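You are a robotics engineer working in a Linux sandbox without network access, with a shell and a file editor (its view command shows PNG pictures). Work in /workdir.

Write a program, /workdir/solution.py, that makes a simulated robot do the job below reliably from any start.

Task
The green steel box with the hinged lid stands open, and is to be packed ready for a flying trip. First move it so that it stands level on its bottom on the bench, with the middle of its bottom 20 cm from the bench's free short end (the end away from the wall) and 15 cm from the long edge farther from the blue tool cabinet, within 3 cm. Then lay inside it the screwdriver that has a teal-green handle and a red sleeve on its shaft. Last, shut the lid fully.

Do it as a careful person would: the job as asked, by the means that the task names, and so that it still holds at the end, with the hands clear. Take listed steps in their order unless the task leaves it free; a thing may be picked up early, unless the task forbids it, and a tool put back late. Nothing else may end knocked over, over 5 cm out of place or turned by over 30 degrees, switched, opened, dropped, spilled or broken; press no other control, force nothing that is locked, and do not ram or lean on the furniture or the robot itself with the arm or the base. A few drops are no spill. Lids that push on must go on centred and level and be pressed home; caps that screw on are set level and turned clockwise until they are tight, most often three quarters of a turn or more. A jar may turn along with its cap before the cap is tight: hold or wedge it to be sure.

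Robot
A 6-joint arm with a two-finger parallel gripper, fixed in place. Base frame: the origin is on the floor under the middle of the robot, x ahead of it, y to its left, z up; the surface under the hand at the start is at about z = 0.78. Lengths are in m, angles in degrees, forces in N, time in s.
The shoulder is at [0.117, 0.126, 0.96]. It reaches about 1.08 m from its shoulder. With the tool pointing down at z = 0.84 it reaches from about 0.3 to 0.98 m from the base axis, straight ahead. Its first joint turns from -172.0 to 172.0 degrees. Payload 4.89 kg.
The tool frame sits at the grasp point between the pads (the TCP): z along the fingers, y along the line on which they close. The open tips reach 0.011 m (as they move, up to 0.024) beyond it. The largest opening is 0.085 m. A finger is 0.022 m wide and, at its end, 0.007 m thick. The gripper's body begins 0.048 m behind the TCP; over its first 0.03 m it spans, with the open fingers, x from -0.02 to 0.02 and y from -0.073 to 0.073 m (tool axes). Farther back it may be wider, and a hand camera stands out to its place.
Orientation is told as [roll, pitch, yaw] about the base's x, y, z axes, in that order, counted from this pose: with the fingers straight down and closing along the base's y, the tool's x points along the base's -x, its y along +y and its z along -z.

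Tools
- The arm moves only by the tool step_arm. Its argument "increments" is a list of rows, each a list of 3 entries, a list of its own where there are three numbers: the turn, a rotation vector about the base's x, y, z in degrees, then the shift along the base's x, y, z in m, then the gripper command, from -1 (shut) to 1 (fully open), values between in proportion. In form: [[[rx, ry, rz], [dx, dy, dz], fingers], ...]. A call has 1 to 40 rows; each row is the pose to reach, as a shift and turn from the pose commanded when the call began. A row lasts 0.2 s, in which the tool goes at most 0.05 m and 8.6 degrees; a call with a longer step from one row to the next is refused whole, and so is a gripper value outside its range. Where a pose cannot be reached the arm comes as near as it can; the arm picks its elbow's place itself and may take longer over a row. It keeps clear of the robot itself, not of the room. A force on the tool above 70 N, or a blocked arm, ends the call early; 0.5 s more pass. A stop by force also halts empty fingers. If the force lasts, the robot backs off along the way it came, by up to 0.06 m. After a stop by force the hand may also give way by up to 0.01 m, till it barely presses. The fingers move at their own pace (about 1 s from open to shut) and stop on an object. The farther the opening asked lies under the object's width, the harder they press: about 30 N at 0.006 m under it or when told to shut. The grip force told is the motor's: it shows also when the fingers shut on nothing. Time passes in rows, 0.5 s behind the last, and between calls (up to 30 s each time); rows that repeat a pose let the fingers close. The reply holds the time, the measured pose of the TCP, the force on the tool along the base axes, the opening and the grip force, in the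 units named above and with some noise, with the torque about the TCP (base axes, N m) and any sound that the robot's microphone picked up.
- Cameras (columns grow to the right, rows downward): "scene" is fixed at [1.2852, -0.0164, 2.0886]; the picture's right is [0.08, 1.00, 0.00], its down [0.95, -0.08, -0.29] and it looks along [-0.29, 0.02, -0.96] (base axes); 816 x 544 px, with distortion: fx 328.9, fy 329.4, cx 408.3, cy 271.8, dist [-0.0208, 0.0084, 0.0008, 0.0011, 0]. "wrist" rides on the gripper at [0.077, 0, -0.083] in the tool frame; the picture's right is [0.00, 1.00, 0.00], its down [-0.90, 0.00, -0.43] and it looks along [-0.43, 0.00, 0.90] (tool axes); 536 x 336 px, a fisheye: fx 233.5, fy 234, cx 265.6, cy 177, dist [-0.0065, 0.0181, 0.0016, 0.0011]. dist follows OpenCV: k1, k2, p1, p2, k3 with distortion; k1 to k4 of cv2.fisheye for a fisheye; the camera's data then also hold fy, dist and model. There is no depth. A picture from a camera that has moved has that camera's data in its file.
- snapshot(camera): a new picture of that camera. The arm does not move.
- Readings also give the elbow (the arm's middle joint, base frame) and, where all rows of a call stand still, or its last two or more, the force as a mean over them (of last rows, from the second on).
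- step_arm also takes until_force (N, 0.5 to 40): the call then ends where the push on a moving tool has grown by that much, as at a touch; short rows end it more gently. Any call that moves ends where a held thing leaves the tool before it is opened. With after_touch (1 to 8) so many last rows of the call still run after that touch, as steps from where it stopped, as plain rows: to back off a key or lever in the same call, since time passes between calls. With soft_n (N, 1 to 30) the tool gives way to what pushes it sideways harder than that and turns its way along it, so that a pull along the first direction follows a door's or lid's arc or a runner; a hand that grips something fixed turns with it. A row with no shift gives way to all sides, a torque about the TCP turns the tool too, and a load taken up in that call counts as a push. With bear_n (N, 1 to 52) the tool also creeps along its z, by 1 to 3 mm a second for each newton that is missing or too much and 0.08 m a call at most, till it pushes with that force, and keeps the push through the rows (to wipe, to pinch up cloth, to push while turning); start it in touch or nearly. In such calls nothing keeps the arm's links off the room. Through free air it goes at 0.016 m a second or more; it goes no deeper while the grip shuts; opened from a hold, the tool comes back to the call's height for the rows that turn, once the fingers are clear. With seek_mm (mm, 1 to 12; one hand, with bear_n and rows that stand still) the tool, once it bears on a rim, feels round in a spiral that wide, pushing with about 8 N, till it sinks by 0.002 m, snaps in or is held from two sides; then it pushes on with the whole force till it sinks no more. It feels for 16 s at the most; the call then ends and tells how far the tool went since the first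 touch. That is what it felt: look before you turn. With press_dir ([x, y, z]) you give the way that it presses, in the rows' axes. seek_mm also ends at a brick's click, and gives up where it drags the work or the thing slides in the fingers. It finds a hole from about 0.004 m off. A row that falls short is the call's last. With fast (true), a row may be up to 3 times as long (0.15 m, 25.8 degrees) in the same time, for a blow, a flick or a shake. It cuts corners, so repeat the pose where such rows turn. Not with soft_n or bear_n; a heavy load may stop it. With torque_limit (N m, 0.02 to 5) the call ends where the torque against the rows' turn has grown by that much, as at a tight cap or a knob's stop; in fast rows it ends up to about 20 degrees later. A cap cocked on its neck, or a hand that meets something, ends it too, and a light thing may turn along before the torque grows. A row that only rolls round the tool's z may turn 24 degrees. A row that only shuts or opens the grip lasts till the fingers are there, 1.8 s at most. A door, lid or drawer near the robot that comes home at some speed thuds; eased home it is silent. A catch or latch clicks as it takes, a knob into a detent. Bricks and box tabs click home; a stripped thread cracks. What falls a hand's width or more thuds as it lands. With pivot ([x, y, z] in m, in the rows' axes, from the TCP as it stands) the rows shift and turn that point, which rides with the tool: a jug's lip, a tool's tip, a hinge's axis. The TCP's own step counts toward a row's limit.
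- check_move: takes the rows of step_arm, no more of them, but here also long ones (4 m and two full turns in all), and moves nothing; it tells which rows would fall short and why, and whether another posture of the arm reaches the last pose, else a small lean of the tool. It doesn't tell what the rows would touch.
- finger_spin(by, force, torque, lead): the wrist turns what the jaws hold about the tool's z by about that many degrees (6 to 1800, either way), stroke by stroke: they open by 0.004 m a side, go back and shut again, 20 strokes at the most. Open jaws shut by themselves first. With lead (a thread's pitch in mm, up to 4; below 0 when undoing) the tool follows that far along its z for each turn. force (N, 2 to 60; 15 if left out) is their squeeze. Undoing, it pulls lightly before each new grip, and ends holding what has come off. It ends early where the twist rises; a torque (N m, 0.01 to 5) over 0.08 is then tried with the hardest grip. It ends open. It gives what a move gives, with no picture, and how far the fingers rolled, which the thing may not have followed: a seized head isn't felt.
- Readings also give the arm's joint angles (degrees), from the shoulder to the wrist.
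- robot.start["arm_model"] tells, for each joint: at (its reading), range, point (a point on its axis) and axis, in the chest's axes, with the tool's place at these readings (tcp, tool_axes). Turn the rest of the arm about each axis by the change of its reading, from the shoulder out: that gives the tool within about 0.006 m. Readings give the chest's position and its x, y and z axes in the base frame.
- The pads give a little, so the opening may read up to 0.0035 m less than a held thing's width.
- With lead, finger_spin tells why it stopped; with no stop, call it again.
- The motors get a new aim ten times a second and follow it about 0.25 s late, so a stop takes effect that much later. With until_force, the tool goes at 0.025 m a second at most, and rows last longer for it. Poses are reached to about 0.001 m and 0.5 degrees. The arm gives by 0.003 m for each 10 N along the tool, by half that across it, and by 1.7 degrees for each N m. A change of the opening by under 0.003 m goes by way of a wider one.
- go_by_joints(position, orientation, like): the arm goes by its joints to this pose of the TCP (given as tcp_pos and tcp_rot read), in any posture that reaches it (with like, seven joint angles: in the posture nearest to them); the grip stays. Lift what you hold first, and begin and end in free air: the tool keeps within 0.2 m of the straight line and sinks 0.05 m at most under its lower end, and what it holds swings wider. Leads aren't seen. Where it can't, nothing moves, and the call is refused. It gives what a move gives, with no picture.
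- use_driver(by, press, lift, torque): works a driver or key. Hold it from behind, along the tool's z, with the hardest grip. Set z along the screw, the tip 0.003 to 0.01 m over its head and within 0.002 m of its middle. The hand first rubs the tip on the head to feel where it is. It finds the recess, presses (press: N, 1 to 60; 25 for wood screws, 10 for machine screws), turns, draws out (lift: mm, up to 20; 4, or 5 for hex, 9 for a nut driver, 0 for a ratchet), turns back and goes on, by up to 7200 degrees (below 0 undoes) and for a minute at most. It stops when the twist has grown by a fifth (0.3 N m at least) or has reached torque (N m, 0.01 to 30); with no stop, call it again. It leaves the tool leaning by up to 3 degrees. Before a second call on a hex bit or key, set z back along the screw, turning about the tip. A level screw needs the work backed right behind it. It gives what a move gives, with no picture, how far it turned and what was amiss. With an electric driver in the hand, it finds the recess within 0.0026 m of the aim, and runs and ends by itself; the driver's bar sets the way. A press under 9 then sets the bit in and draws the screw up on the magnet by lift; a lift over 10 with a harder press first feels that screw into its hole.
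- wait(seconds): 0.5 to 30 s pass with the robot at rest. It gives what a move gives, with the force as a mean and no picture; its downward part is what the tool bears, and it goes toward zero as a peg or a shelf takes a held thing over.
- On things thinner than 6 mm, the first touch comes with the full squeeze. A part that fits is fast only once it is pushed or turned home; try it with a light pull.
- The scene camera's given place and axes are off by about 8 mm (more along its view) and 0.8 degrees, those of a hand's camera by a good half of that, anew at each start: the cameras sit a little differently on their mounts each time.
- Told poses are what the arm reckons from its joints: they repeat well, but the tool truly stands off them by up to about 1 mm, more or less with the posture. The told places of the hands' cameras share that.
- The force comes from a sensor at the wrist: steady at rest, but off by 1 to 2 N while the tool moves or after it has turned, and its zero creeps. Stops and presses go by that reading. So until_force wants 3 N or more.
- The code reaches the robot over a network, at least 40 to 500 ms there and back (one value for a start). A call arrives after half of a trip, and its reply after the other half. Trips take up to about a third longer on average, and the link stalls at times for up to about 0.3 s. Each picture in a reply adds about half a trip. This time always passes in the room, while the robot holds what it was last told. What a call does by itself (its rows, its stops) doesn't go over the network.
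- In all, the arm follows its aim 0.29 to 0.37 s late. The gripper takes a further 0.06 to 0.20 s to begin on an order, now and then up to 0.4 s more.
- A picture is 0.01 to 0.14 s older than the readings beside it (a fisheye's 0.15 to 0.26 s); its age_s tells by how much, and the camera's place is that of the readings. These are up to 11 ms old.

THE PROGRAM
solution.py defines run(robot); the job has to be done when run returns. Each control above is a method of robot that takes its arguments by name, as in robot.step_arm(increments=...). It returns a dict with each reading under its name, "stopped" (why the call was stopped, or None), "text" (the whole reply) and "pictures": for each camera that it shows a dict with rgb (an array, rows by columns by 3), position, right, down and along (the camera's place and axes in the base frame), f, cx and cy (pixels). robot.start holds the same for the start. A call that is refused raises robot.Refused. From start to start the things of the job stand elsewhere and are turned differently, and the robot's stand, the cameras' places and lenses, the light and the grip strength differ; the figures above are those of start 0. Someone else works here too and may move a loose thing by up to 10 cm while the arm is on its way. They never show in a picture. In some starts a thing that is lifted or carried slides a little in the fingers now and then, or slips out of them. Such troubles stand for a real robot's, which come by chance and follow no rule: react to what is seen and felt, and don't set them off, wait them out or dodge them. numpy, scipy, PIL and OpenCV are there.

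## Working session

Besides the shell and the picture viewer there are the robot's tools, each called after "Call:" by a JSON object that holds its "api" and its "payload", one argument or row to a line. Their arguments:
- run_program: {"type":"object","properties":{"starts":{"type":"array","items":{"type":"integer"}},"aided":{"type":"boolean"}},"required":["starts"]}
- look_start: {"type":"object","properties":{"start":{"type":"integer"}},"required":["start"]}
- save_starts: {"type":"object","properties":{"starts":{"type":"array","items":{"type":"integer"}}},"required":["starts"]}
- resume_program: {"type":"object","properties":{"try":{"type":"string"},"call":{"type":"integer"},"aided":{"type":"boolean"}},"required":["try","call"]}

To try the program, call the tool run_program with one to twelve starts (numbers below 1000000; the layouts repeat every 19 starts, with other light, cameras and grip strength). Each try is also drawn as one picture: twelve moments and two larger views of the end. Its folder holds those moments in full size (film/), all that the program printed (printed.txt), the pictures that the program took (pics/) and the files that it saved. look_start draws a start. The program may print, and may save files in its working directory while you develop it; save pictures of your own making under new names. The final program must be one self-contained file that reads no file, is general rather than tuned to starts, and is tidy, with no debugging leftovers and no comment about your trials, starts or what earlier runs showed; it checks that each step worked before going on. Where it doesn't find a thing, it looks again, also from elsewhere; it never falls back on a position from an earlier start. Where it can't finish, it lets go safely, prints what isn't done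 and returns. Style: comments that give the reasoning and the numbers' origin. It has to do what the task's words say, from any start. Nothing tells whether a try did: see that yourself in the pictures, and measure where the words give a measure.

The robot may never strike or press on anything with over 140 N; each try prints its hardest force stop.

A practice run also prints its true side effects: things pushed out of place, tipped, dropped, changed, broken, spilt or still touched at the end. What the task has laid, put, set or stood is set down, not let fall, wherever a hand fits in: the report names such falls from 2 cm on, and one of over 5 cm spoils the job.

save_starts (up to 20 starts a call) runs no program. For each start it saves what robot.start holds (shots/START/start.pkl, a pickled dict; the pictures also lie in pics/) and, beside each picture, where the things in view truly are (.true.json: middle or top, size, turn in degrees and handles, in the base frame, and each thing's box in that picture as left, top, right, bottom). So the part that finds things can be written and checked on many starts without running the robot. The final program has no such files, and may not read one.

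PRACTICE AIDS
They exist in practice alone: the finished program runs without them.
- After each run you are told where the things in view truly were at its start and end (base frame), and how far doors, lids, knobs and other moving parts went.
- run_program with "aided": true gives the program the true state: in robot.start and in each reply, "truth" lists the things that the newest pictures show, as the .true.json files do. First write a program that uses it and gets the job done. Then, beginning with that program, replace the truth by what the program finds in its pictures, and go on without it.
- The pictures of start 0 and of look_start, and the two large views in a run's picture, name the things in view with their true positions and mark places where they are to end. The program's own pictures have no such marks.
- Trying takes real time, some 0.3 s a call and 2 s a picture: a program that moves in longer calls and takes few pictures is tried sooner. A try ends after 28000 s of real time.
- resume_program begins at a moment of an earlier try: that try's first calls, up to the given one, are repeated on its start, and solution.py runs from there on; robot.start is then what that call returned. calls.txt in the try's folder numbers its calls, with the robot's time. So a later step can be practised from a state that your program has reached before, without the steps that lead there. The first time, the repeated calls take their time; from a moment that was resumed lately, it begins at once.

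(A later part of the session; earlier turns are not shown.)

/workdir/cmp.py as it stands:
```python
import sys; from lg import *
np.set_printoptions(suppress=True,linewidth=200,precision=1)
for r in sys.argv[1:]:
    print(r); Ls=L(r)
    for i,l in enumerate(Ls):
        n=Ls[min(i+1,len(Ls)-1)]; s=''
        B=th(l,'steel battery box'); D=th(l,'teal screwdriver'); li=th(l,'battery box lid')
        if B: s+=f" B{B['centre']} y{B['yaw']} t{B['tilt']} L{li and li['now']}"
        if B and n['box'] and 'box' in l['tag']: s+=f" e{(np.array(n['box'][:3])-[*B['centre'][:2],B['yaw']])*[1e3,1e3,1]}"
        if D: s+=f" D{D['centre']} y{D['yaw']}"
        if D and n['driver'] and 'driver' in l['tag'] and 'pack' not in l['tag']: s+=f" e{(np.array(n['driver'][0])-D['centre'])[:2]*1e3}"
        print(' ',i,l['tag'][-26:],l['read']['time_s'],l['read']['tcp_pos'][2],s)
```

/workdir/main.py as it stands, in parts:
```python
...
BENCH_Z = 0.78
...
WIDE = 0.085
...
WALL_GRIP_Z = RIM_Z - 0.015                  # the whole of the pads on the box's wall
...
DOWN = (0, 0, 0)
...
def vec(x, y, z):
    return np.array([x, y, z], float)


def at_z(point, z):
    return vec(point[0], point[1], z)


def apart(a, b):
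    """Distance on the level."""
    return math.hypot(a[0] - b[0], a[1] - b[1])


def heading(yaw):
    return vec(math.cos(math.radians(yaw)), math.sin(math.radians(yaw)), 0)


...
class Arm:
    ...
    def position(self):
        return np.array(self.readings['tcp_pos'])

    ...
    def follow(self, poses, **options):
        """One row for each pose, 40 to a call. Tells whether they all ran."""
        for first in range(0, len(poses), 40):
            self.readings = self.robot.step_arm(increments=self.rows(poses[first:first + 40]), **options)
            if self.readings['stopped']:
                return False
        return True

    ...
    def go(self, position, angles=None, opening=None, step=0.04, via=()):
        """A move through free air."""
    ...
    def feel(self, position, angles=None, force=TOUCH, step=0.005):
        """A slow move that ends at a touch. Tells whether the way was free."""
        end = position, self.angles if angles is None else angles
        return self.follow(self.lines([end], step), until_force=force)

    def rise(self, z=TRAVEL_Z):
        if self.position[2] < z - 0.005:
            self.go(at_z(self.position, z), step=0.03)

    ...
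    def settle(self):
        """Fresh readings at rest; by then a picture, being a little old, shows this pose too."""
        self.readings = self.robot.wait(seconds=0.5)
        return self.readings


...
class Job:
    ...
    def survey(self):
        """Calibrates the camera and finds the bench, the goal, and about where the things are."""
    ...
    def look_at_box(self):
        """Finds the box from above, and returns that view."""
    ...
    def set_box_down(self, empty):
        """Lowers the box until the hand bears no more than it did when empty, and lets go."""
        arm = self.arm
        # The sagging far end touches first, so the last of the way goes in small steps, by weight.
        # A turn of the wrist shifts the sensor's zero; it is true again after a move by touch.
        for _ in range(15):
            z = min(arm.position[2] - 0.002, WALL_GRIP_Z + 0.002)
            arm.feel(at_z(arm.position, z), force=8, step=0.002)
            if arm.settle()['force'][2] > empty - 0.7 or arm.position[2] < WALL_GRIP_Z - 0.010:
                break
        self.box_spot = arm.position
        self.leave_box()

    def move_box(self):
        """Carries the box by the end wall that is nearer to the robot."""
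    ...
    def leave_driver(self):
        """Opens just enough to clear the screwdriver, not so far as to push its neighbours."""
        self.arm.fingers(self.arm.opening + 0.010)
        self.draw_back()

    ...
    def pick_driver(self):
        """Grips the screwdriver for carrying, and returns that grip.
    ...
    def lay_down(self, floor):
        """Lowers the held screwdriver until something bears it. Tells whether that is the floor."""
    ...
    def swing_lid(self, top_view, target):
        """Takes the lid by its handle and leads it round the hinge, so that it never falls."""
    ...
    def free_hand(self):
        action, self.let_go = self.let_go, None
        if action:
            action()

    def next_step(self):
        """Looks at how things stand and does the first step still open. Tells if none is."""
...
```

Call:
{"api": "run_program", "payload": {
  "starts": [13,3],
  "aided": true
}}

```text
start 13: the program ran to its end; ended at 354 s after 198 calls; force stops 0; side effects: none; picture: runs/018_start13/film.png
truly, at the start (base frame, m): steel battery box middle [1.009, -0.182, 0.817], turned 0.0 degrees; bare bench edge top [1.03, -0.125, 0.78], turned 180.0 degrees; teal screwdriver middle [0.552, 0.412, 0.791], turned 77.0 degrees; steel battery box top [1.009, -0.182, 0.783], turned 0.0 degrees; battery box lid middle [1.009, -0.089, 0.927], turned to 105.0 degrees (shut 0.0, open 105.0); red screwdriver middle [0.637, 0.2, 0.792], turned -95.0 degrees; steel tweezers middle [0.571, 0.272, 0.782], turned -174.0 degrees
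truly, at the end (base frame, m): steel battery box middle [0.607, -0.103, 0.817], turned -179.0 degrees; bare bench edge top [1.03, -0.125, 0.78], turned 180.0 degrees; battery box lid middle [0.607, -0.101, 0.859], turned to -0.0 degrees (shut 0.0, open 105.0); orange left-turning propeller middle [0.85, 0.075, 0.783], turned -81.0 degrees
truly, parts that move: battery box lid turns from 0 (shut) to 105 (open) degrees: 105 at the start, -0 to 105 on the way, -0 at the end; roll stick turns from 0 (shut) to 22 (open) degrees: -0 at the start, -0 to -0 on the way, -0 at the end; transmitter model wheel turns from 0 (shut) to 360 (open) degrees: -0 at the start, -0 to -0 on the way, -0 at the end; pitch stick turns from 0 (shut) to 24 (open) degrees: -0.1 at the start, -0.1 to -0.1 on the way, -0.1 at the end; beeper switch turns from -16 (shut) to 16 (open) degrees: -16 at the start, -16 to -16 on the way, -16 at the end; transmitter select key slides from 0 (shut) to 1 (open) mm: -0 at the start, -0 to -0 on the way, -0 at the end; front right motor turns from 0 (shut) to 360 (open) degrees: -0 at the start, -0 to -0 on the way, -0 at the end
prepared
Looking again: the box is no longer where it was.
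Done: the box stands 1 mm from its place, with the screwdriver inside and the lid shut.

start 3: the program ran to its end; ended at 294 s after 151 calls; force stops 0; side effects: none; picture: runs/018_start3/film.png
truly, at the start (base frame, m): steel battery box middle [1.073, -0.061, 0.817], turned 0.0 degrees; bare bench edge top [1.03, -0.075, 0.78], turned 180.0 degrees; teal screwdriver middle [0.552, 0.462, 0.791], turned 77.0 degrees; steel battery box top [1.073, -0.061, 0.783], turned 0.0 degrees; battery box lid middle [1.073, 0.032, 0.927], turned to 105.0 degrees (shut 0.0, open 105.0)
truly, at the end (base frame, m): steel battery box middle [0.61, -0.052, 0.817], turned -179.0 degrees; bare bench edge top [1.03, -0.075, 0.78], turned 180.0 degrees; battery box lid middle [0.61, -0.049, 0.859], turned to -0.0 degrees (shut 0.0, open 105.0); orange left-turning propeller middle [0.85, 0.126, 0.783], turned -81.0 degrees
truly, parts that move: battery box lid turns from 0 (shut) to 105 (open) degrees: 105 at the start, -0 to 105 on the way, -0 at the end; roll stick turns from 0 (shut) to 22 (open) degrees: -0 at the start, -0 to -0 on the way, -0 at the end; transmitter model wheel turns from 0 (shut) to 360 (open) degrees: -0 at the start, -0 to -0 on the way, -0 at the end; pitch stick turns from 0 (shut) to 24 (open) degrees: -0.1 at the start, -0.1 to -0.1 on the way, -0.1 at the end; transmitter select key slides from 0 (shut) to 1 (open) mm: -0 at the start, -0 to -0 on the way, -0 at the end; beeper switch turns from -16 (shut) to 16 (open) degrees: -16 at the start, -16 to -16 on the way, -16 at the end; throttle stick turns from -24 (shut) to 24 (open) degrees: -24 at the start, -24 to -24 on the way, -24 at the end; front right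 motor turns from 0 (shut) to 360 (open) degrees: -0 at the start, -0 to -0 on the way, -0 at the end
prepared
Done: the box stands 2 mm from its place, with the screwdriver inside and the lid shut.
```

```bash
cd /workdir && python3 cmp.py 018_start13 018_start3 | cut -c1-125 | grep -E "box|018" | grep -v swing; grep -E "pull_box|unhook" runs/018_start13/moves.txt runs/018_start3/moves.txt | cut -c14-170
```

```text
018_start13
  3 prepare/look_at_box 18.6 1.1204  B[1.009, -0.182, 0.817] y0.0 t0 L105.0 D[0.552, 0.412, 0.791] y77.0
  4 prepare/look_at_box 21.3 1.1202  B[1.009, -0.182, 0.817] y0.0 t0 L105.0 D[0.552, 0.412, 0.791] y77.0
  8 look_at_box/lookouts 58.9 1.1  B[1.164, -0.174, 0.817] y4.0 t0 L105.0 D[0.552, 0.412, 0.791] y77.0
  9 look_at_box/lookouts 62.9 1.1498  B[1.164, -0.174, 0.817] y4.0 t0 L105.0 D[0.552, 0.412, 0.791] y77.0
  10 look_at_box/lookouts 67.5 1.1201  B[1.164, -0.174, 0.817] y4.0 t0 L105.0 D[0.552, 0.412, 0.791] y77.0
  11 look_at_box/lookouts 72.3 1.1499  B[1.164, -0.174, 0.817] y4.0 t0 L105.0 D[0.552, 0.412, 0.791] y77.0
  12 next_step/look_at_box 75.1 1.1201  B[1.164, -0.174, 0.817] y4.0 t0 L105.0 e[-0.  -1.5  0.2] D[0.552, 0.412, 0.791] y77.0
  13 pull_box/check_box 87.3 0.9096  B[1.164, -0.174, 0.817] y4.0 t0 L105.0 e[-0.  -1.5  0.2] D[0.552, 0.412, 0.791] y77.0
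  14 next_step/look_at_box 103.1 1.1198  B[1.043, -0.169, 0.817] y-2.0 t0 L105.0 e[ 0.3 -0.4  0.2] D[0.552, 0.412, 0.791] y77
  15 pull_box/check_box 114.7 0.9101  B[1.043, -0.169, 0.817] y-2.0 t0 L105.0 e[ 0.3 -0.4  0.2] D[0.552, 0.412, 0.791] y77.0
  16 next_step/look_at_box 130.7 1.1205  B[0.921, -0.164, 0.817] y-9.0 t0 L104.9 e[ 0.4 -1.2 -0.4] D[0.552, 0.412, 0.791] y77
  17 move_box/check_box 143.0 0.8998  B[0.96, -0.129, 0.817] y-4.0 t0 L105.0 e[-38.6 -36.2  -5.4] D[0.552, 0.412, 0.791] y77.
  18 next_step/look_at_box 150.8 1.1207  B[0.96, -0.129, 0.817] y-4.0 t0 L105.0 e[-0.1 -1.8  0.2] D[0.552, 0.412, 0.791] y77.
  19 move_box/check_box 163.1 0.9011  B[0.96, -0.129, 0.817] y-4.0 t0 L105.0 e[-0.4 -0.4  0.1] D[0.552, 0.412, 0.791] y77.0
  20 move_box/check_box 167.8 0.8394  B[0.96, -0.129, 0.817] y-4.0 t0 L105.0 e[-353.3   26.3  184. ] D[0.552, 0.412, 0.791] y
  21 next_step/look_at_box 234.9 1.1201  B[0.607, -0.104, 0.817] y-180.0 t0 L105.0 e[ -0.8   1.5 360. ] D[0.552, 0.412, 0.791
  29 pack_driver/check_box 297.1 0.8362  B[0.607, -0.104, 0.817] y-180.0 t0 L105.0 e[ 0.  -3.6  0.1] D[0.607, 0.043, 0.822] y
  30 next_step/look_at_box 312.9 1.1202  B[0.607, -0.104, 0.817] y-180.0 t0 L105.0 e[-0.8  0.9  0.4] D[0.608, -0.108, 0.795] 
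  34 next_step/look_at_box 354.1 1.1203  B[0.607, -0.103, 0.817] y-179.0 t0 L-0.0 e[-0.5  0.  -0.5] D[0.608, -0.107, 0.795] y
018_start3
  3 prepare/look_at_box 19.9 1.1202  B[1.073, -0.061, 0.817] y0.0 t0 L105.0 D[0.552, 0.462, 0.791] y77.0
  4 prepare/look_at_box 22.4 1.12  B[1.073, -0.061, 0.817] y0.0 t0 L105.0 D[0.552, 0.462, 0.791] y77.0
  8 next_step/look_at_box 57.5 1.1205  B[1.163, -0.056, 0.817] y3.0 t0 L105.0 D[0.552, 0.462, 0.791] y77.0
  9 next_step/look_at_box 60.3 1.1204  B[1.163, -0.056, 0.817] y3.0 t0 L105.0 e[ 2.  -2.4 -0.3] D[0.552, 0.462, 0.791] y77.0
  10 pull_box/check_box 72.5 0.9106  B[1.163, -0.056, 0.817] y3.0 t0 L105.0 e[ 2.  -2.4 -0.3] D[0.552, 0.462, 0.791] y77.0
  11 next_step/look_at_box 89.0 1.12  B[1.042, -0.06, 0.817] y-1.0 t0 L105.0 e[ 1.8 -1.8  1.3] D[0.552, 0.462, 0.791] y77.0
  12 pull_box/check_box 101.0 0.91  B[1.042, -0.06, 0.817] y-1.0 t0 L105.0 e[ 1.8 -1.8  1.3] D[0.552, 0.462, 0.791] y77.0
  13 next_step/look_at_box 117.4 1.1202  B[0.921, -0.068, 0.817] y-7.0 t0 L105.0 e[ 0.6 -2.2  0.6] D[0.552, 0.462, 0.791] y77
  14 move_box/check_box 130.2 0.9001  B[0.921, -0.068, 0.817] y-7.0 t0 L105.0 e[-1.2 -0.8  0.2] D[0.552, 0.462, 0.791] y77.0
  15 move_box/check_box 135.1 0.8404  B[0.921, -0.068, 0.817] y-7.0 t0 L105.0 e[-312.3   17.3  187. ] D[0.552, 0.462, 0.791] 
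  16 next_step/look_at_box 165.4 1.1203  B[0.608, -0.052, 0.817] y-179.0 t0 L105.0 e[ 0.1 -1.8 -0.6] D[0.552, 0.462, 0.791] y
  24 pack_driver/check_box 230.7 0.8364  B[0.608, -0.052, 0.817] y-179.0 t0 L105.0 e[ 0.2 -2.8 -0.4] D[0.609, 0.092, 0.82] y0
  25 next_step/look_at_box 247.6 1.1199  B[0.608, -0.052, 0.817] y-179.0 t0 L105.0 e[ 1.2 -1.3 -0.8] D[0.61, -0.06, 0.795] y1
  29 next_step/look_at_box 293.3 1.119  B[0.61, -0.052, 0.817] y-179.0 t0 L-0.0 e[-0.8 -0.4 -0.8] D[0.612, -0.059, 0.795] y1.
t13/moves.txt:['pull_box', 'go'] 77.5 [0.9954, -0.1867, 1.0703] [0.0, -37.8, 4.0] [-0.2, 0.1, 0.0] 0.0  []
t13/moves.txt:['pull_box', 'feel'] 86.2 [1.0932, -0.181, 0.9092] [0.1, -38.3, 3.8] [0.2, -0.8, 0.0] 0.0  []
t13/moves.txt:['pull_box', 'feel'] 91.0 [1.0965, -0.1806, 0.8478] [0.1, -38.4, 3.8] [-0.3, -0.3, -0.7] 0.0  []
t13/moves.txt:['pull_box', 'feel'] 97.2 [0.9587, -0.1629, 0.8509] [-0.1, -37.9, 3.8] [5.5, -0.7, 6.4] 0.0  []
t13/moves.txt:['unhook', 'go'] 98.1 [0.9699, -0.1618, 0.8478] [0.0, -37.8, 3.8] [-0.5, 0.1, 0.2] 0.0  []
t13/moves.txt:['pull_box', 'go'] 105.3 [0.8742, -0.1636, 1.0701] [-0.2, -30.0, -1.4] [0.3, 0.5, -0.4] 0.0  []
t13/moves.txt:['pull_box', 'feel'] 113.6 [0.9752, -0.1674, 0.9099] [-0.2, -30.0, -1.4] [-0.6, -0.6, 0.9] 0.0  []
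t13/moves.txt:['pull_box', 'feel'] 118.2 [0.974, -0.1672, 0.8482] [-0.2, -30.0, -1.4] [0.0, -0.9, -0.2] 0.0  []
t13/moves.txt:['pull_box', 'feel'] 124.7 [0.8363, -0.1459, 0.8494] [-0.2, -30.0, -1.5] [3.9, -1.2, 4.7] 0.0  []
t13/moves.txt:['unhook', 'go'] 125.6 [0.8453, -0.1455, 0.8477] [-0.2, -29.9, -1.4] [-0.3, -0.2, -0.6] 0.0  []
t3/moves.txt:['pull_box', 'go'] 63.0 [0.9957, -0.0665, 1.0691] [-0.1, -37.7, 2.4] [0.1, 0.0, 0.2] 0.0  []
t3/moves.txt:['pull_box', 'feel'] 71.4 [1.0965, -0.0614, 0.9105] [-0.1, -37.9, 2.5] [-0.2, -0.3, 0.0] 0.0  []
t3/moves.txt:['pull_box', 'feel'] 76.2 [1.0961, -0.0614, 0.8473] [-0.1, -37.9, 2.5] [0.2, 0.0, -0.2] 0.0  []
t3/moves.txt:['pull_box', 'feel'] 82.8 [0.9573, -0.0602, 0.8505] [-0.1, -38.0, 2.4] [4.8, -0.3, 5.4] 0.0  []
t3/moves.txt:['unhook', 'go'] 83.8 [0.9683, -0.0593, 0.8472] [-0.1, -37.8, 2.5] [0.0, 0.0, 0.2] 0.0  []
t3/moves.txt:['pull_box', 'go'] 91.5 [0.8743, -0.0629, 1.0699] [0.2, -30.1, 0.2] [0.0, 0.2, 0.3] 0.0  []
t3/moves.txt:['pull_box', 'feel'] 99.8 [0.9753, -0.0615, 0.9098] [0.2, -30.1, 0.2] [0.1, 0.4, 0.0] 0.0  []
t3/moves.txt:['pull_box', 'feel'] 104.7 [0.975, -0.0622, 0.8482] [0.3, -30.1, 0.2] [-0.2, -0.2, 0.1] 0.0  []
t3/moves.txt:['pull_box', 'feel'] 111.2 [0.8353, -0.0592, 0.8494] [0.2, -30.1, 0.2] [4.5, -0.1, 2.8] 0.0  []
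t3/moves.txt:['unhook', 'go'] 112.2 [0.8444, -0.0584, 0.8479] [0.2, -30.0, 0.2] [0.2, -0.1, -0.6] 0.0  []
```

```bash
cd /workdir && awk -F'] ' '{split($2,a," "); if (a[1]>167 && a[1]<232) print}' runs/018_start13/moves.txt | grep -v "feel'\]" | cut -c1-140
cat > h_wall.py <<'EOF'

def place_driver(job, dx, dy, yaw):
    """Box to its goal, then lay the screwdriver at (dx, dy) from the goal with that yaw."""
    arm = job.arm
    job.survey()
    while True:
        job.look_at_box()
        if apart(job.box, job.goal) < 0.012: break
        try: job.move_box()
        except Retry as e: print('prep', e)
        job.free_hand()
    grip = job.pick_driver()
    arm.go(at_z(arm.position, 0.84), step=0.005)
    p = at_z(job.goal, 0.84) + vec(dx, dy, 0) + grip.at * heading(yaw)
    arm.go(vec(job.goal.x - 0.09, job.goal.y + 0.27, 0.84), step=0.02)
    arm.go(p + vec(0, 0.06, 0), (0, 0, yaw), step=0.02)
    return p

def prepare(job):
    arm = job.arm
    p = place_driver(job, 0.0, 0.070 + 0.022, 0)
    arm.go(p + vec(0, 0.05, 0)); job.lay_down(BENCH_Z); job.leave_driver()
    # push it against the wall with shut, leaning fingers
    q = at_z(p, 0.805) + vec(0.01, 0.10, 0)
    arm.go(at_z(q, 0.9), (-35, 0, 0), 0); arm.feel(q); arm.feel(q - vec(0, 0.072, 0), force=4)
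    arm.go(arm.position + vec(0, 0.06, 0.08)); arm.go(at_z(arm.position, 1.12), DOWN, WIDE)
EOF
cat main.py dev_tail.py h_wall.py > solution.py
```

```text
['look', 'settle'] 167.8 [0.8578, -0.1028, 0.8394] [0.4, -0.3, 86.0] [-0.2, 0.1, 0.2] 0.0467  []
['move_box', 'fingers'] 169.7 [0.8579, -0.1028, 0.8395] [0.4, -0.3, 86.0] [0.2, -0.4, 0.1] 0.0027  []
['move_box', 'go'] 171.6 [0.8572, -0.1029, 0.8596] [0.7, -0.1, 86.0] [0.0, 0.4, -9.0] 0.0032  []
['move_box', 'settle'] 172.8 [0.8568, -0.1027, 0.8596] [0.2, -0.3, 86.0] [0.2, 0.5, -7.4] 0.0032  []
['move_box', 'go'] 173.8 [0.8585, -0.0755, 0.8591] [0.3, -0.2, 86.0] [-0.5, -0.4, -7.6] 0.0032  []
['move_box', 'go'] 179.3 [0.5049, -0.0756, 0.8605] [0.3, -0.2, 86.0] [0.7, 0.0, -7.3] 0.0032  []
['next_step', 'move_box'] 187.4 [0.7108, -0.123, 0.8607] [-0.2, -0.3, -89.5] [4.1, 1.5, -9.6] 0.0032  []
['set_box_down', 'settle'] 191.3 [0.7106, -0.1229, 0.8474] [-0.6, -0.1, -89.9] [-0.6, -0.4, -5.6] 0.0027  []
['set_box_down', 'settle'] 193.8 [0.7106, -0.1231, 0.8472] [-0.7, 0.1, -90.0] [0.4, 0.1, -5.8] 0.0027  []
['set_box_down', 'settle'] 196.4 [0.7106, -0.1229, 0.847] [-0.7, -0.1, -90.1] [-0.2, -0.6, -5.2] 0.0027  []
['set_box_down', 'settle'] 198.9 [0.7104, -0.1229, 0.8471] [-0.7, 0.0, -89.8] [-0.3, 0.3, -6.1] 0.0027  []
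['set_box_down', 'settle'] 201.6 [0.7105, -0.123, 0.8471] [-0.7, 0.0, -89.9] [0.0, 0.1, -5.2] 0.0027  []
['set_box_down', 'settle'] 204.1 [0.7105, -0.1227, 0.8471] [-0.7, 0.0, -89.9] [0.4, 0.6, -5.2] 0.0027  []
['set_box_down', 'settle'] 206.6 [0.7107, -0.1231, 0.8472] [-0.6, 0.0, -90.0] [-0.5, 0.1, -5.8] 0.0027  []
['set_box_down', 'settle'] 209.1 [0.7105, -0.1229, 0.847] [-0.7, 0.1, -90.0] [0.1, 0.1, -5.5] 0.0027  []
['set_box_down', 'settle'] 211.7 [0.7108, -0.1229, 0.8472] [-0.6, -0.1, -89.9] [-0.3, 0.6, -5.4] 0.0027  []
['set_box_down', 'settle'] 214.2 [0.711, -0.1232, 0.8471] [-0.7, 0.1, -89.9] [-0.4, -0.4, -5.8] 0.0027  []
['set_box_down', 'settle'] 216.7 [0.7108, -0.1231, 0.8471] [-0.7, 0.1, -90.0] [0.2, 0.3, -5.5] 0.0027  []
['set_box_down', 'settle'] 219.2 [0.7107, -0.123, 0.8471] [-0.7, 0.1, -90.0] [0.9, 0.0, -5.7] 0.0027  []
['set_box_down', 'settle'] 221.7 [0.7107, -0.1228, 0.847] [-0.6, -0.3, -90.1] [0.1, -0.5, -4.8] 0.0027  []
['set_box_down', 'settle'] 224.2 [0.7109, -0.1226, 0.8471] [-0.7, 0.0, -89.8] [0.1, 0.4, -5.2] 0.0027  []
['set_box_down', 'settle'] 226.7 [0.7107, -0.1226, 0.8471] [-0.6, -0.3, -89.9] [0.6, 0.3, -5.2] 0.0027  []
['leave_box', 'fingers'] 228.2 [0.7104, -0.1226, 0.8466] [-0.1, -0.2, -89.9] [0.6, 0.1, -0.1] 0.0447  []
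['rise', 'go'] 230.5 [0.7102, -0.1223, 1.0703] [-0.1, -0.2, -89.9] [0.3, -0.2, -0.5] 0.0447  []
```

Call:
{"api": "run_program", "payload": {
  "starts": [0,2],
  "aided": true
}}

```text
start 0: the program ran to its end; ended at 405 s after 224 calls; force stops 0; side effects: none; picture: runs/019_start0/film.png
truly, at the start (base frame, m): steel battery box middle [0.732, -0.074, 0.817], turned 0.0 degrees; bare bench edge top [1.08, -0.075, 0.78], turned -180.0 degrees; teal screwdriver middle [0.602, 0.462, 0.791], turned 77.0 degrees; steel battery box top [0.732, -0.074, 0.783], turned 0.0 degrees; battery box lid middle [0.732, 0.019, 0.927], turned to 105.0 degrees (shut 0.0, open 105.0)
truly, at the end (base frame, m): steel battery box middle [0.655, -0.056, 0.817], turned 178.0 degrees; bare bench edge top [1.08, -0.075, 0.78], turned -180.0 degrees; battery box lid middle [0.655, -0.054, 0.859], turned to -0.0 degrees (shut 0.0, open 105.0); orange left-turning propeller middle [0.9, 0.126, 0.783], turned -81.0 degrees
truly, parts that move: battery box lid turns from 0 (shut) to 105 (open) degrees: 105 at the start, -0 to 105 on the way, -0 at the end; roll stick turns from 0 (shut) to 22 (open) degrees: -0 at the start, -0 to -0 on the way, -0 at the end; transmitter model wheel turns from 0 (shut) to 360 (open) degrees: -0 at the start, -0 to -0 on the way, -0 at the end; pitch stick turns from 0 (shut) to 24 (open) degrees: -0.1 at the start, -0.1 to -0.1 on the way, -0.1 at the end; front right motor turns from 0 (shut) to 360 (open) degrees: -0 at the start, -0 to -0 on the way, -0 at the end
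prepared
The hand came down on something beside the screwdriver.
The hand came down on something beside the screwdriver.
The hand came down on something beside the screwdriver.
The hand came down on something beside the screwdriver.
Done: the box stands 5 mm from its place, with the screwdriver inside and the lid shut.

start 2: the program crashed; ended at 148 s after 90 calls; force stops 0; side effects: none; picture: runs/019_start2/film.png
truly, at the start (base frame, m): steel battery box middle [0.778, -0.021, 0.817], turned 0.0 degrees; bare bench edge top [1.03, -0.075, 0.78], turned 180.0 degrees; teal screwdriver middle [0.552, 0.462, 0.791], turned 77.0 degrees; steel battery box top [0.778, -0.021, 0.783], turned 0.0 degrees; battery box lid middle [0.778, 0.072, 0.927], turned to 105.0 degrees (shut 0.0, open 105.0); blue screwdriver middle [0.465, 0.433, 0.792], turned -109.0 degrees; grey nut driver middle [0.512, 0.424, 0.792], turned -102.0 degrees; striped hex driver middle [0.566, 0.381, 0.787], turned -82.0 degrees; black hex driver middle [0.58, 0.419, 0.787], turned 105.0 degrees; steel tweezers middle [0.571, 0.322, 0.782], turned -174.0 degrees; orange precision screwdriver middle [0.61, 0.419, 0.787], turned -92.0 degrees; 200 mm cable tie middle [0.632, 0.407, 0.796], turned 97.0 degrees; grey shrink tube middle [0.627, 0.385, 0.784], turned 102.0 degrees
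truly, at the end (base frame, m): steel battery box middle [0.607, -0.043, 0.817], turned 180.0 degrees; bare bench edge top [1.03, -0.075, 0.78], turned 180.0 degrees; teal screwdriver middle [0.566, 0.567, 0.791], turned 79.0 degrees; steel battery box top [0.607, -0.043, 0.783], turned 180.0 degrees; battery box lid middle [0.607, -0.136, 0.927], turned to 104.8 degrees (shut 0.0, open 105.0); clear shrink tube middle [0.595, 0.489, 0.781], turned 98.0 degrees; grey nut driver middle [0.512, 0.424, 0.792], turned -101.0 degrees; blue screwdriver middle [0.465, 0.433, 0.792], turned -109.0 degrees; 200 mm cable tie middle [0.634, 0.437, 0.784], turned -78.0 degrees; 200 mm cable tie middle [0.642, 0.445, 0.784], turned -79.0 degrees; 150 mm cable tie middle [0.626, 0.428, 0.783], turned -77.0 degrees; orange precision screwdriver middle [0.61, 0.419, 0.787], turned -92.0 degrees; black hex driver middle [0.58, 0.419, 0.787], turned 105.0 degrees; striped hex driver middle [0.566, 0.381, 0.787], turned -82.0 degrees; grey shrink tube middle [0.627, 0.385, 0.784], turned 102.0 degrees; 200 mm cable tie middle [0.632, 0.407, 0.796], turned 97.0 degrees
truly, parts that move: battery box lid turns from 0 (shut) to 105 (open) degrees: 105 at the start, 104.8 to 105 on the way, 104.8 at the end; roll stick turns from 0 (shut) to 22 (open) degrees: -0 at the start, -0 to -0 on the way, -0 at the end; transmitter model wheel turns from 0 (shut) to 360 (open) degrees: -0 at the start, -0 to -0 on the way, -0 at the end; pitch stick turns from 0 (shut) to 24 (open) degrees: -0.1 at the start, -0.1 to -0.1 on the way, -0.1 at the end; transmitter select key slides from 0 (shut) to 1 (open) mm: -0 at the start, -0 to -0 on the way, -0 at the end; transmitter back key slides from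 0 (shut) to 1 (open) mm: -0 at the start, -0 to -0 on the way, -0 at the end; front right motor turns from 0 (shut) to 360 (open) degrees: -0 at the start, -0 to -0 on the way, -0 at the end
Traceback (most recent call last):
  File "solution.py", line 1161, in run
    job = Job(spy); prepare(job); spy.start = job.arm.settle(); print('prepared')
                    ~~~~~~~^^^^^
  File "solution.py", line 1186, in prepare
    p = place_driver(job, 0.0, 0.070 + 0.022, 0)
  File "solution.py", line 1178, in place_driver
    arm.go(at_z(arm.position, 0.84), step=0.005)
    ~~~~~~^^^^^^^^^^^^^^^^^^^^^^^^^^^^^^^^^^^^^^
  File "solution.py", line 646, in go
    raise Retry(f'a move was cut short ({self.readings["stopped"]})')
<run_path>.Retry: a move was cut short (stopped in row 7: the held thing left the tool; the commanded pose is now the measured one)
```

```bash
cd /workdir && python3 cmp.py 019_start0 | cut -c1-135 | sed -n 16,42p; grep -n -E "grip_driver|pick_driver" runs/019_start0/moves.txt | grep -v settle | cut -c1-150 | sed -n 10,45p
```

```text
  14 survey/lookouts 160.0 1.15  B[0.655, -0.051, 0.817] y179.0 t0 L105.0 D[0.652, 0.032, 0.791] y-10.0
  15 survey/lookouts 164.7 1.1203  B[0.655, -0.051, 0.817] y179.0 t0 L105.0 D[0.652, 0.032, 0.791] y-10.0
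  16 next_step/look_at_box 171.2 1.1196  B[0.655, -0.051, 0.817] y179.0 t0 L105.0 D[0.652, 0.032, 0.791] y-10.0
  17 next_step/look_at_box 173.7 1.1206  B[0.655, -0.051, 0.817] y179.0 t0 L105.0 e[-0.6  1.8 -0.2] D[0.652, 0.032, 0.791] y-10.0
  18 next_step/pack_driver 176.3 1.1195  B[0.655, -0.051, 0.817] y179.0 t0 L105.0 D[0.652, 0.032, 0.791] y-10.0
  19 pick_driver/look_at_driver 179.7 1.0703  B[0.655, -0.051, 0.817] y179.0 t0 L105.0 D[0.652, 0.032, 0.791] y-10.0 e[-1.   0.1]
  20 pick_driver/grip_driver 193.9 0.8486  B[0.655, -0.051, 0.817] y179.0 t0 L105.0 D[0.652, 0.032, 0.791] y-10.0 e[0.1 0.3]
  21 pick_driver/grip_driver 198.2 0.8245  B[0.655, -0.052, 0.817] y179.0 t0 L105.0 D[0.652, 0.032, 0.791] y-10.0 e[0.  0.4]
  22 pick_driver/look_at_driver 205.0 1.0704  B[0.655, -0.052, 0.817] y179.0 t0 L105.0 D[0.652, 0.032, 0.791] y-10.0 e[-1.  0.]
  23 pick_driver/grip_driver 220.8 0.8486  B[0.655, -0.052, 0.817] y179.0 t0 L105.0 D[0.652, 0.032, 0.791] y-10.0 e[-0.3  0.4]
  24 pick_driver/grip_driver 225.0 0.8253  B[0.655, -0.054, 0.817] y178.0 t0 L105.0 D[0.652, 0.032, 0.791] y-10.0 e[-0.1  0.3]
  25 pick_driver/look_at_driver 231.9 1.0695  B[0.655, -0.054, 0.817] y178.0 t0 L105.0 D[0.652, 0.032, 0.791] y-10.0 e[0. 0.]
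  26 pick_driver/grip_driver 245.8 0.8481  B[0.655, -0.054, 0.817] y178.0 t0 L105.0 D[0.652, 0.032, 0.791] y-10.0 e[-0.2  0.1]
  27 pick_driver/grip_driver 250.6 0.8169  B[0.655, -0.056, 0.817] y178.0 t0 L105.0 D[0.652, 0.032, 0.791] y-10.0 e[-0.4  0.4]
  28 pick_driver/look_at_driver 257.9 1.0698  B[0.655, -0.056, 0.817] y178.0 t0 L105.0 D[0.652, 0.032, 0.791] y-10.0 e[-0.8 -0. ]
  29 pick_driver/grip_driver 272.1 0.8495  B[0.655, -0.056, 0.817] y178.0 t0 L105.0 D[0.652, 0.032, 0.791] y-10.0 e[-0.1  0.1]
  30 pick_driver/grip_driver 277.4 0.8133  B[0.655, -0.058, 0.817] y177.0 t0 L105.0 D[0.652, 0.032, 0.791] y-10.0 e[-0.4  0.3]
  31 pick_driver/look_at_driver 284.6 1.0703  B[0.655, -0.058, 0.817] y177.0 t0 L105.0 D[0.652, 0.032, 0.791] y-10.0 e[-1.2  0. ]
  32 pick_driver/grip_driver 298.7 0.8486  B[0.655, -0.058, 0.817] y177.0 t0 L105.0 D[0.652, 0.032, 0.791] y-10.0 e[-0.1  0.1]
  33 pick_driver/grip_driver 303.7 0.8099  B[0.655, -0.058, 0.817] y177.0 t0 L105.0 D[0.652, 0.032, 0.791] y-10.0 e[-104.2   99.8]
  34 pick_driver/look_at_driver 320.7 1.0698  B[0.655, -0.058, 0.817] y177.0 t0 L105.0 D[0.548, 0.132, 0.791] y-10.0 e[-0.4 -0. ]
  35 pick_driver/grip_driver 333.4 0.8512  B[0.655, -0.058, 0.817] y177.0 t0 L105.0 D[0.548, 0.132, 0.791] y-10.0 e[1.3 0.1]
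  36 pick_driver/grip_driver 338.3 0.8065  B[0.655, -0.058, 0.817] y177.0 t0 L105.0 D[0.548, 0.132, 0.791] y-10.0 e[2.8 0.1]
  37 pack_driver/check_box 348.1 0.8365  B[0.655, -0.058, 0.817] y177.0 t0 L105.0 e[ 0.1 -1.1  0.3] D[0.656, 0.096, 0.821] y-1.0
  38 next_step/look_at_box 363.6 1.1192  B[0.655, -0.058, 0.817] y177.0 t0 L105.0 e[-0.  -0.6 -0.3] D[0.655, -0.059, 0.795] y-3.0
  39 swing_lid/check_box 372.3 1.0201  B[0.655, -0.058, 0.817] y177.0 t0 L105.0 e[-0.7 -0.5  0.1] D[0.655, -0.059, 0.795] y-3.0
  40 swing_lid/check_box 377.2 0.9877  B[0.655, -0.058, 0.817] y177.0 t0 L105.0 e[-0.6  1.6  0.3] D[0.655, -0.059, 0.795] y-3.0
83:['grip_driver', 'go'] 182.2 [0.7028, 0.0801, 1.0708] [-28.3, 0.0, -10.5] [-0.4, -0.1, 0.2] 0.0133  []
84:['grip_driver', 'feel'] 189.9 [0.703, 0.0795, 0.8972] [-28.3, 0.0, -10.5] [0.1, -0.2, 0.6] 0.0133  []
85:['grip_driver', 'feel'] 192.9 [0.6977, 0.0546, 0.8484] [-27.8, 0.1, -10.5] [0.6, 0.3, -0.4] 0.0133  []
87:['grip_driver', 'feel'] 197.1 [0.6961, 0.0421, 0.8245] [-27.7, 0.0, -10.0] [-0.6, -0.3, 0.3] 0.0133 stopped in row 12: the force on the tool change
94:['grip_driver', 'go'] 208.1 [0.718, 0.0761, 1.07] [-28.1, 0.1, -10.7] [0.0, 0.0, -0.7] 0.0137  []
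95:['grip_driver', 'feel'] 216.6 [0.7188, 0.0771, 0.8972] [-28.1, 0.1, -10.7] [0.5, -0.4, 0.8] 0.0137  []
96:['grip_driver', 'feel'] 219.7 [0.7146, 0.0511, 0.8485] [-28.1, 0.1, -10.7] [-0.4, 0.3, -0.2] 0.0137  []
98:['grip_driver', 'feel'] 223.9 [0.712, 0.0403, 0.8253] [-27.6, 0.2, -10.3] [0.3, -0.2, 0.1] 0.0137 stopped in row 11: the force on the tool changed 
105:['grip_driver', 'go'] 234.1 [0.704, 0.0794, 1.0696] [-27.8, -0.1, -10.9] [-0.1, -0.3, -0.5] 0.0133  []
106:['grip_driver', 'feel'] 241.8 [0.7036, 0.0795, 0.8972] [-27.8, -0.1, -10.8] [0.3, -0.1, 0.6] 0.0133  []
107:['grip_driver', 'feel'] 244.7 [0.6989, 0.0543, 0.8479] [-27.8, -0.1, -10.9] [-0.1, 0.4, 0.0] 0.0133  []
109:['grip_driver', 'feel'] 249.5 [0.6953, 0.0382, 0.8168] [-27.9, 0.5, -9.9] [-0.1, -0.1, -0.7] 0.0133 stopped in row 15: the force on the tool chang
116:['grip_driver', 'go'] 260.4 [0.7033, 0.0798, 1.0693] [-27.7, -0.3, -11.0] [0.1, -0.3, -0.4] 0.0137  []
117:['grip_driver', 'feel'] 268.1 [0.7027, 0.0798, 0.8972] [-27.7, -0.2, -11.0] [0.0, 0.2, 0.9] 0.0137  []
118:['grip_driver', 'feel'] 271.0 [0.6985, 0.0548, 0.8492] [-28.2, 0.2, -10.5] [-0.2, 0.3, -0.3] 0.0137  []
120:['grip_driver', 'feel'] 276.3 [0.695, 0.0369, 0.8133] [-28.2, 0.2, -9.5] [0.1, 0.4, -0.6] 0.0137 stopped in row 16: the force on the tool changed 
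127:['grip_driver', 'go'] 287.1 [0.7015, 0.0803, 1.07] [-28.0, 0.2, -10.1] [0.0, 0.6, -0.8] 0.0137  []
128:['grip_driver', 'feel'] 294.8 [0.7021, 0.0795, 0.8975] [-28.0, 0.1, -10.1] [0.3, -0.1, 0.4] 0.0137  []
129:['grip_driver', 'feel'] 297.6 [0.6981, 0.0546, 0.8485] [-28.0, 0.1, -10.1] [-0.1, 0.2, -0.3] 0.0137  []
131:['grip_driver', 'feel'] 302.6 [0.6946, 0.0353, 0.8099] [-28.0, 0.1, -9.6] [-0.6, 1.6, 1.1] 0.0133  []
133:['grip_driver', 'fingers'] 305.1 [0.6946, 0.0354, 0.8089] [-28.0, 0.1, -9.6] [-0.2, -0.3, 0.3] 0.0043  []
135:['pick_driver', 'feel'] 312.7 [0.5908, 0.135, 0.8091] [-28.0, 0.0, -9.6] [0.0, -0.2, -0.1] 0.0043  []
142:['grip_driver', 'go'] 322.1 [0.5109, 0.138, 1.0697] [-0.1, -0.4, -10.4] [-1.6, -0.3, 0.7] 0.0371  []
143:['grip_driver', 'feel'] 330.8 [0.5128, 0.1388, 0.8717] [0.4, 0.4, -10.0] [0.0, 0.0, 0.2] 0.0371  []
144:['grip_driver', 'feel'] 332.3 [0.5126, 0.1378, 0.851] [-0.1, -0.1, -10.5] [-0.3, 0.0, 0.0] 0.0371  []
146:['grip_driver', 'feel'] 337.2 [0.5139, 0.1381, 0.8064] [-0.1, -0.1, -10.0] [0.2, 0.4, -0.2] 0.0371  []
148:['grip_driver', 'fingers'] 339.8 [0.5139, 0.1382, 0.8065] [-0.1, -0.1, -10.0] [0.1, 0.6, -0.2] 0.0254  []
```

```bash
cd /workdir && python3 - <<'EOF'
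s=open('main.py').read()
def rep(a,b):
    global s
    assert s.count(a)==1,(s.count(a),a)
    s=s.replace(a,b)
rep('''        # The sagging far end touches first, so the last of the way goes in small steps, by weight.
        # A turn of the wrist shifts the sensor's zero; it is true again after a move by touch.
        for _ in range(15):
            z = min(arm.position[2] - 0.002, WALL_GRIP_Z + 0.002)
            arm.feel(at_z(arm.position, z), force=8, step=0.002)
            if arm.settle()['force'][2] > empty - 0.7 or arm.position[2] < WALL_GRIP_Z - 0.010:
                break
''','''        # A turn of the wrist shifts the sensor's zero; it is true again after a move by touch.
        arm.feel(at_z(arm.position, WALL_GRIP_Z + 0.002), force=8, step=0.002)
        # The sagging far end touches first, so the last of the way goes in small steps, by weight.
        for _ in range(12):
            if arm.settle()['force'][2] > empty - 0.7 or arm.position[2] < WALL_GRIP_Z - 0.010:
                break
            arm.follow([(arm.position - vec(0, 0, 0.0015), arm.angles)])
''')
open('main.py','w').write(s)
EOF
cat > h_mix.py <<'EOF'

def shove(job, d):
    """Push the box from its near end wall, off centre."""
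    arm = job.arm; b = job.box
    p = vec(b.x - 0.105 - 0.035, b.y + 0.03, 0.835)
    arm.rise(); arm.go(at_z(p, 1.07), (0,-15,0), 0); arm.feel(p)
    arm.feel(p + vec(d, 0, 0), force=25)
    arm.go(arm.position - vec(0.03,0,-0.02)); arm.rise(); arm.go(vec(0.6,0.1,1.15), DOWN, WIDE)

def steps_until(job, done):
    while not done():
        try: job.free_hand(); job.next_step()
        except Retry as e: print('prep', e)

def prepare(job):
    which = round(job.robot.start['tcp_pos'][0], 2)
    if which == 0.58:      # lid shut before anything
        job.survey(); v = job.look_at_box(); job.swing_lid(v, 0); job.free_hand()
    else:
        n = [0]
        _s = job.swing_lid
        def hook(v, t):
            if which == 0.54: _s(v, t); job.free_hand()
            shove(job, 0.09); n[0] = 1
        job.swing_lid = hook
        steps_until(job, lambda: n[0])
EOF
cat main.py dev_tail.py h_mix.py > solution.py
```

```text
(no output)
```

Call:
{"api": "run_program", "payload": {
  "starts": [0,6,15],
  "aided": true
}}

```text
start 0: the program ran to its end; ended at 664 s after 400 calls; force stops 0; side effects: none; picture: runs/020_start0/film.png
truly, at the start (base frame, m): steel battery box middle [0.732, -0.074, 0.817], turned 0.0 degrees; bare bench edge top [1.08, -0.075, 0.78], turned -180.0 degrees; teal screwdriver middle [0.602, 0.462, 0.791], turned 77.0 degrees; steel battery box top [0.732, -0.074, 0.783], turned 0.0 degrees; battery box lid middle [0.732, 0.019, 0.927], turned to 105.0 degrees (shut 0.0, open 105.0)
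truly, at the end (base frame, m): steel battery box middle [0.732, -0.074, 0.817], turned 2.0 degrees; bare bench edge top [1.08, -0.075, 0.78], turned -180.0 degrees; teal screwdriver middle [0.602, 0.462, 0.791], turned 77.0 degrees; battery box lid middle [0.732, -0.076, 0.859], turned to -0.0 degrees (shut 0.0, open 105.0); orange left-turning propeller middle [0.9, 0.126, 0.783], turned -81.0 degrees; white parts tray middle [0.776, 0.276, 0.797], turned -178.0 degrees; red screwdriver middle [0.687, 0.251, 0.792], turned -95.0 degrees; transmitter model wheel middle [0.922, 0.328, 0.847], turned to -0.0 degrees (shut 0.0, open 360.0); steel tweezers middle [0.621, 0.322, 0.782], turned -174.0 degrees; pitch stick middle [0.878, 0.351, 0.822], turned to -0.1 degrees (shut 0.0, open 24.0); orange right-turning propeller middle [1.042, 0.111, 0.783], turned -44.0 degrees
truly, parts that move: battery box lid turns from 0 (shut) to 105 (open) degrees: 105 at the start, -0 to 105 on the way, -0 at the end; roll stick turns from 0 (shut) to 22 (open) degrees: -0 at the start, -0 to -0 on the way, -0 at the end; transmitter model wheel turns from 0 (shut) to 360 (open) degrees: -0 at the start, -0 to -0 on the way, -0 at the end; pitch stick turns from 0 (shut) to 24 (open) degrees: -0.1 at the start, -0.1 to -0.1 on the way, -0.1 at the end; beeper switch turns from -16 (shut) to 16 (open) degrees: -16 at the start, -16 to -16 on the way, -16 at the end; transmitter select key slides from 0 (shut) to 1 (open) mm: -0 at the start, -0 to -0 on the way, -0 at the end
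prepared
Looking again: the fingers did not close on the lid's handle.
Looking again: the fingers did not close on the lid's handle.
Looking again: the fingers did not close on the lid's handle.
Looking again: the fingers did not close on the lid's handle.
Looking again: the fingers did not close on the lid's handle.
Looking again: the fingers did not close on the lid's handle.
Looking again: the fingers did not close on the lid's handle.
Looking again: the fingers did not close on the lid's handle.
Looking again: the fingers did not close on the lid's handle.
Looking again: the fingers did not close on the lid's handle.
Looking again: the fingers did not close on the lid's handle.
Looking again: the fingers did not close on the lid's handle.
Looking again: the fingers did not close on the lid's handle.
Looking again: the fingers did not close on the lid's handle.
Looking again: the fingers did not close on the lid's handle.
Looking again: the fingers did not close on the lid's handle.
Looking again: the fingers did not close on the lid's handle.
Looking again: the fingers did not close on the lid's handle.
Looking again: the fingers did not close on the lid's handle.
Looking again: the fingers did not close on the lid's handle.
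Stopped, as too many steps went wrong. Not done: moving the box to its place, laying the screwdriver in it, shutting the lid.

start 6: the program ran to its end; ended at 941 s after 478 calls; force stops 0; side effects: none; picture: runs/020_start6/film.png
truly, at the start (base frame, m): steel battery box middle [0.949, -0.067, 0.817], turned 0.0 degrees; bare bench edge top [1.03, -0.075, 0.78], turned 180.0 degrees; teal screwdriver middle [0.552, 0.462, 0.791], turned 77.0 degrees; steel battery box top [0.949, -0.067, 0.783], turned 0.0 degrees; battery box lid middle [0.949, 0.026, 0.927], turned to 105.0 degrees (shut 0.0, open 105.0)
truly, at the end (base frame, m): steel battery box middle [0.674, -0.057, 0.817], turned 175.0 degrees; bare bench edge top [1.03, -0.075, 0.78], turned 180.0 degrees; battery box lid middle [0.675, -0.054, 0.859], turned to -0.0 degrees (shut 0.0, open 105.0)
truly, parts that move: battery box lid turns from 0 (shut) to 105 (open) degrees: 105 at the start, -0 to 105 on the way, -0 at the end; roll stick turns from 0 (shut) to 22 (open) degrees: -0 at the start, -0 to -0 on the way, -0 at the end; transmitter model wheel turns from 0 (shut) to 360 (open) degrees: -0 at the start, -0 to -0 on the way, -0 at the end; pitch stick turns from 0 (shut) to 24 (open) degrees: -0.1 at the start, -0.1 to -0.1 on the way, -0.1 at the end; transmitter select key slides from 0 (shut) to 1 (open) mm: -0 at the start, -0 to -0 on the way, -0 at the end; beeper switch turns from -16 (shut) to 16 (open) degrees: -16 at the start, -16 to -16 on the way, -16 at the end; front right motor turns from 0 (shut) to 360 (open) degrees: -0 at the start, -0 to -0 on the way, -0 at the end
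prepared
Looking again: the fingers did not close on the lid's handle.
Looking again: the fingers did not close on the lid's handle.
Looking again: the fingers did not close on the lid's handle.
Looking again: the fingers did not close on the lid's handle.
Looking again: the fingers did not close on the lid's handle.
Looking again: the fingers did not close on the lid's handle.
Looking again: the fingers did not close on the lid's handle.
Looking again: the fingers did not close on the lid's handle.
Looking again: the fingers did not close on the lid's handle.
Looking again: the fingers did not close on the lid's handle.
Looking again: the fingers did not close on the lid's handle.
Looking again: the fingers did not close on the lid's handle.
Looking again: the fingers did not close on the lid's handle.
Looking again: the fingers did not close on the lid's handle.
Looking again: the fingers did not close on the lid's handle.
Looking again: the fingers did not close on the lid's handle.
Looking again: the fingers did not close on the lid's handle.
Looking again: the fingers did not close on the lid's handle.
Looking again: the fingers did not close on the lid's handle.
Looking again: the fingers did not close on the lid's handle.
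Stopped, as too many steps went wrong. Not done: moving the box to its place, laying the screwdriver in it, shutting the lid.

start 15: the program ran to its end; ended at 338 s after 156 calls; force stops 0; side effects: none; picture: runs/020_start15/film.png
truly, at the start (base frame, m): steel battery box middle [0.782, -0.063, 0.817], turned 0.0 degrees; bare bench edge top [1.03, -0.025, 0.78], turned -180.0 degrees; teal screwdriver middle [0.552, 0.512, 0.791], turned 77.0 degrees; steel battery box top [0.782, -0.063, 0.783], turned 0.0 degrees; battery box lid middle [0.782, 0.03, 0.927], turned to 105.0 degrees (shut 0.0, open 105.0); red screwdriver middle [0.637, 0.301, 0.792], turned -95.0 degrees; steel tweezers middle [0.571, 0.372, 0.782], turned -174.0 degrees
truly, at the end (base frame, m): steel battery box middle [0.608, 0.002, 0.817], turned -179.0 degrees; bare bench edge top [1.03, -0.025, 0.78], turned -180.0 degrees; battery box lid middle [0.608, 0.005, 0.859], turned to -0.0 degrees (shut 0.0, open 105.0); orange left-turning propeller middle [0.85, 0.176, 0.783], turned -81.0 degrees
truly, parts that move: battery box lid turns from 0 (shut) to 105 (open) degrees: 105 at the start, -0 to 105 on the way, -0 at the end; transmitter model wheel turns from 0 (shut) to 360 (open) degrees: -0 at the start, -0 to -0 on the way, -0 at the end; roll stick turns from 0 (shut) to 22 (open) degrees: -0 at the start, -0 to -0 on the way, -0 at the end; pitch stick turns from 0 (shut) to 24 (open) degrees: -0.1 at the start, -0.1 to -0.1 on the way, -0.1 at the end; transmitter select key slides from 0 (shut) to 1 (open) mm: -0 at the start, -0 to -0 on the way, -0 at the end; beeper switch turns from -16 (shut) to 16 (open) degrees: -16 at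 the start, -16 to -16 on the way, -16 at the end; front right motor turns from 0 (shut) to 360 (open) degrees: -0 at the start, -0 to -0 on the way, -0 at the end
prepared
Done: the box stands 3 mm from its place, with the screwdriver inside and the lid shut.
```

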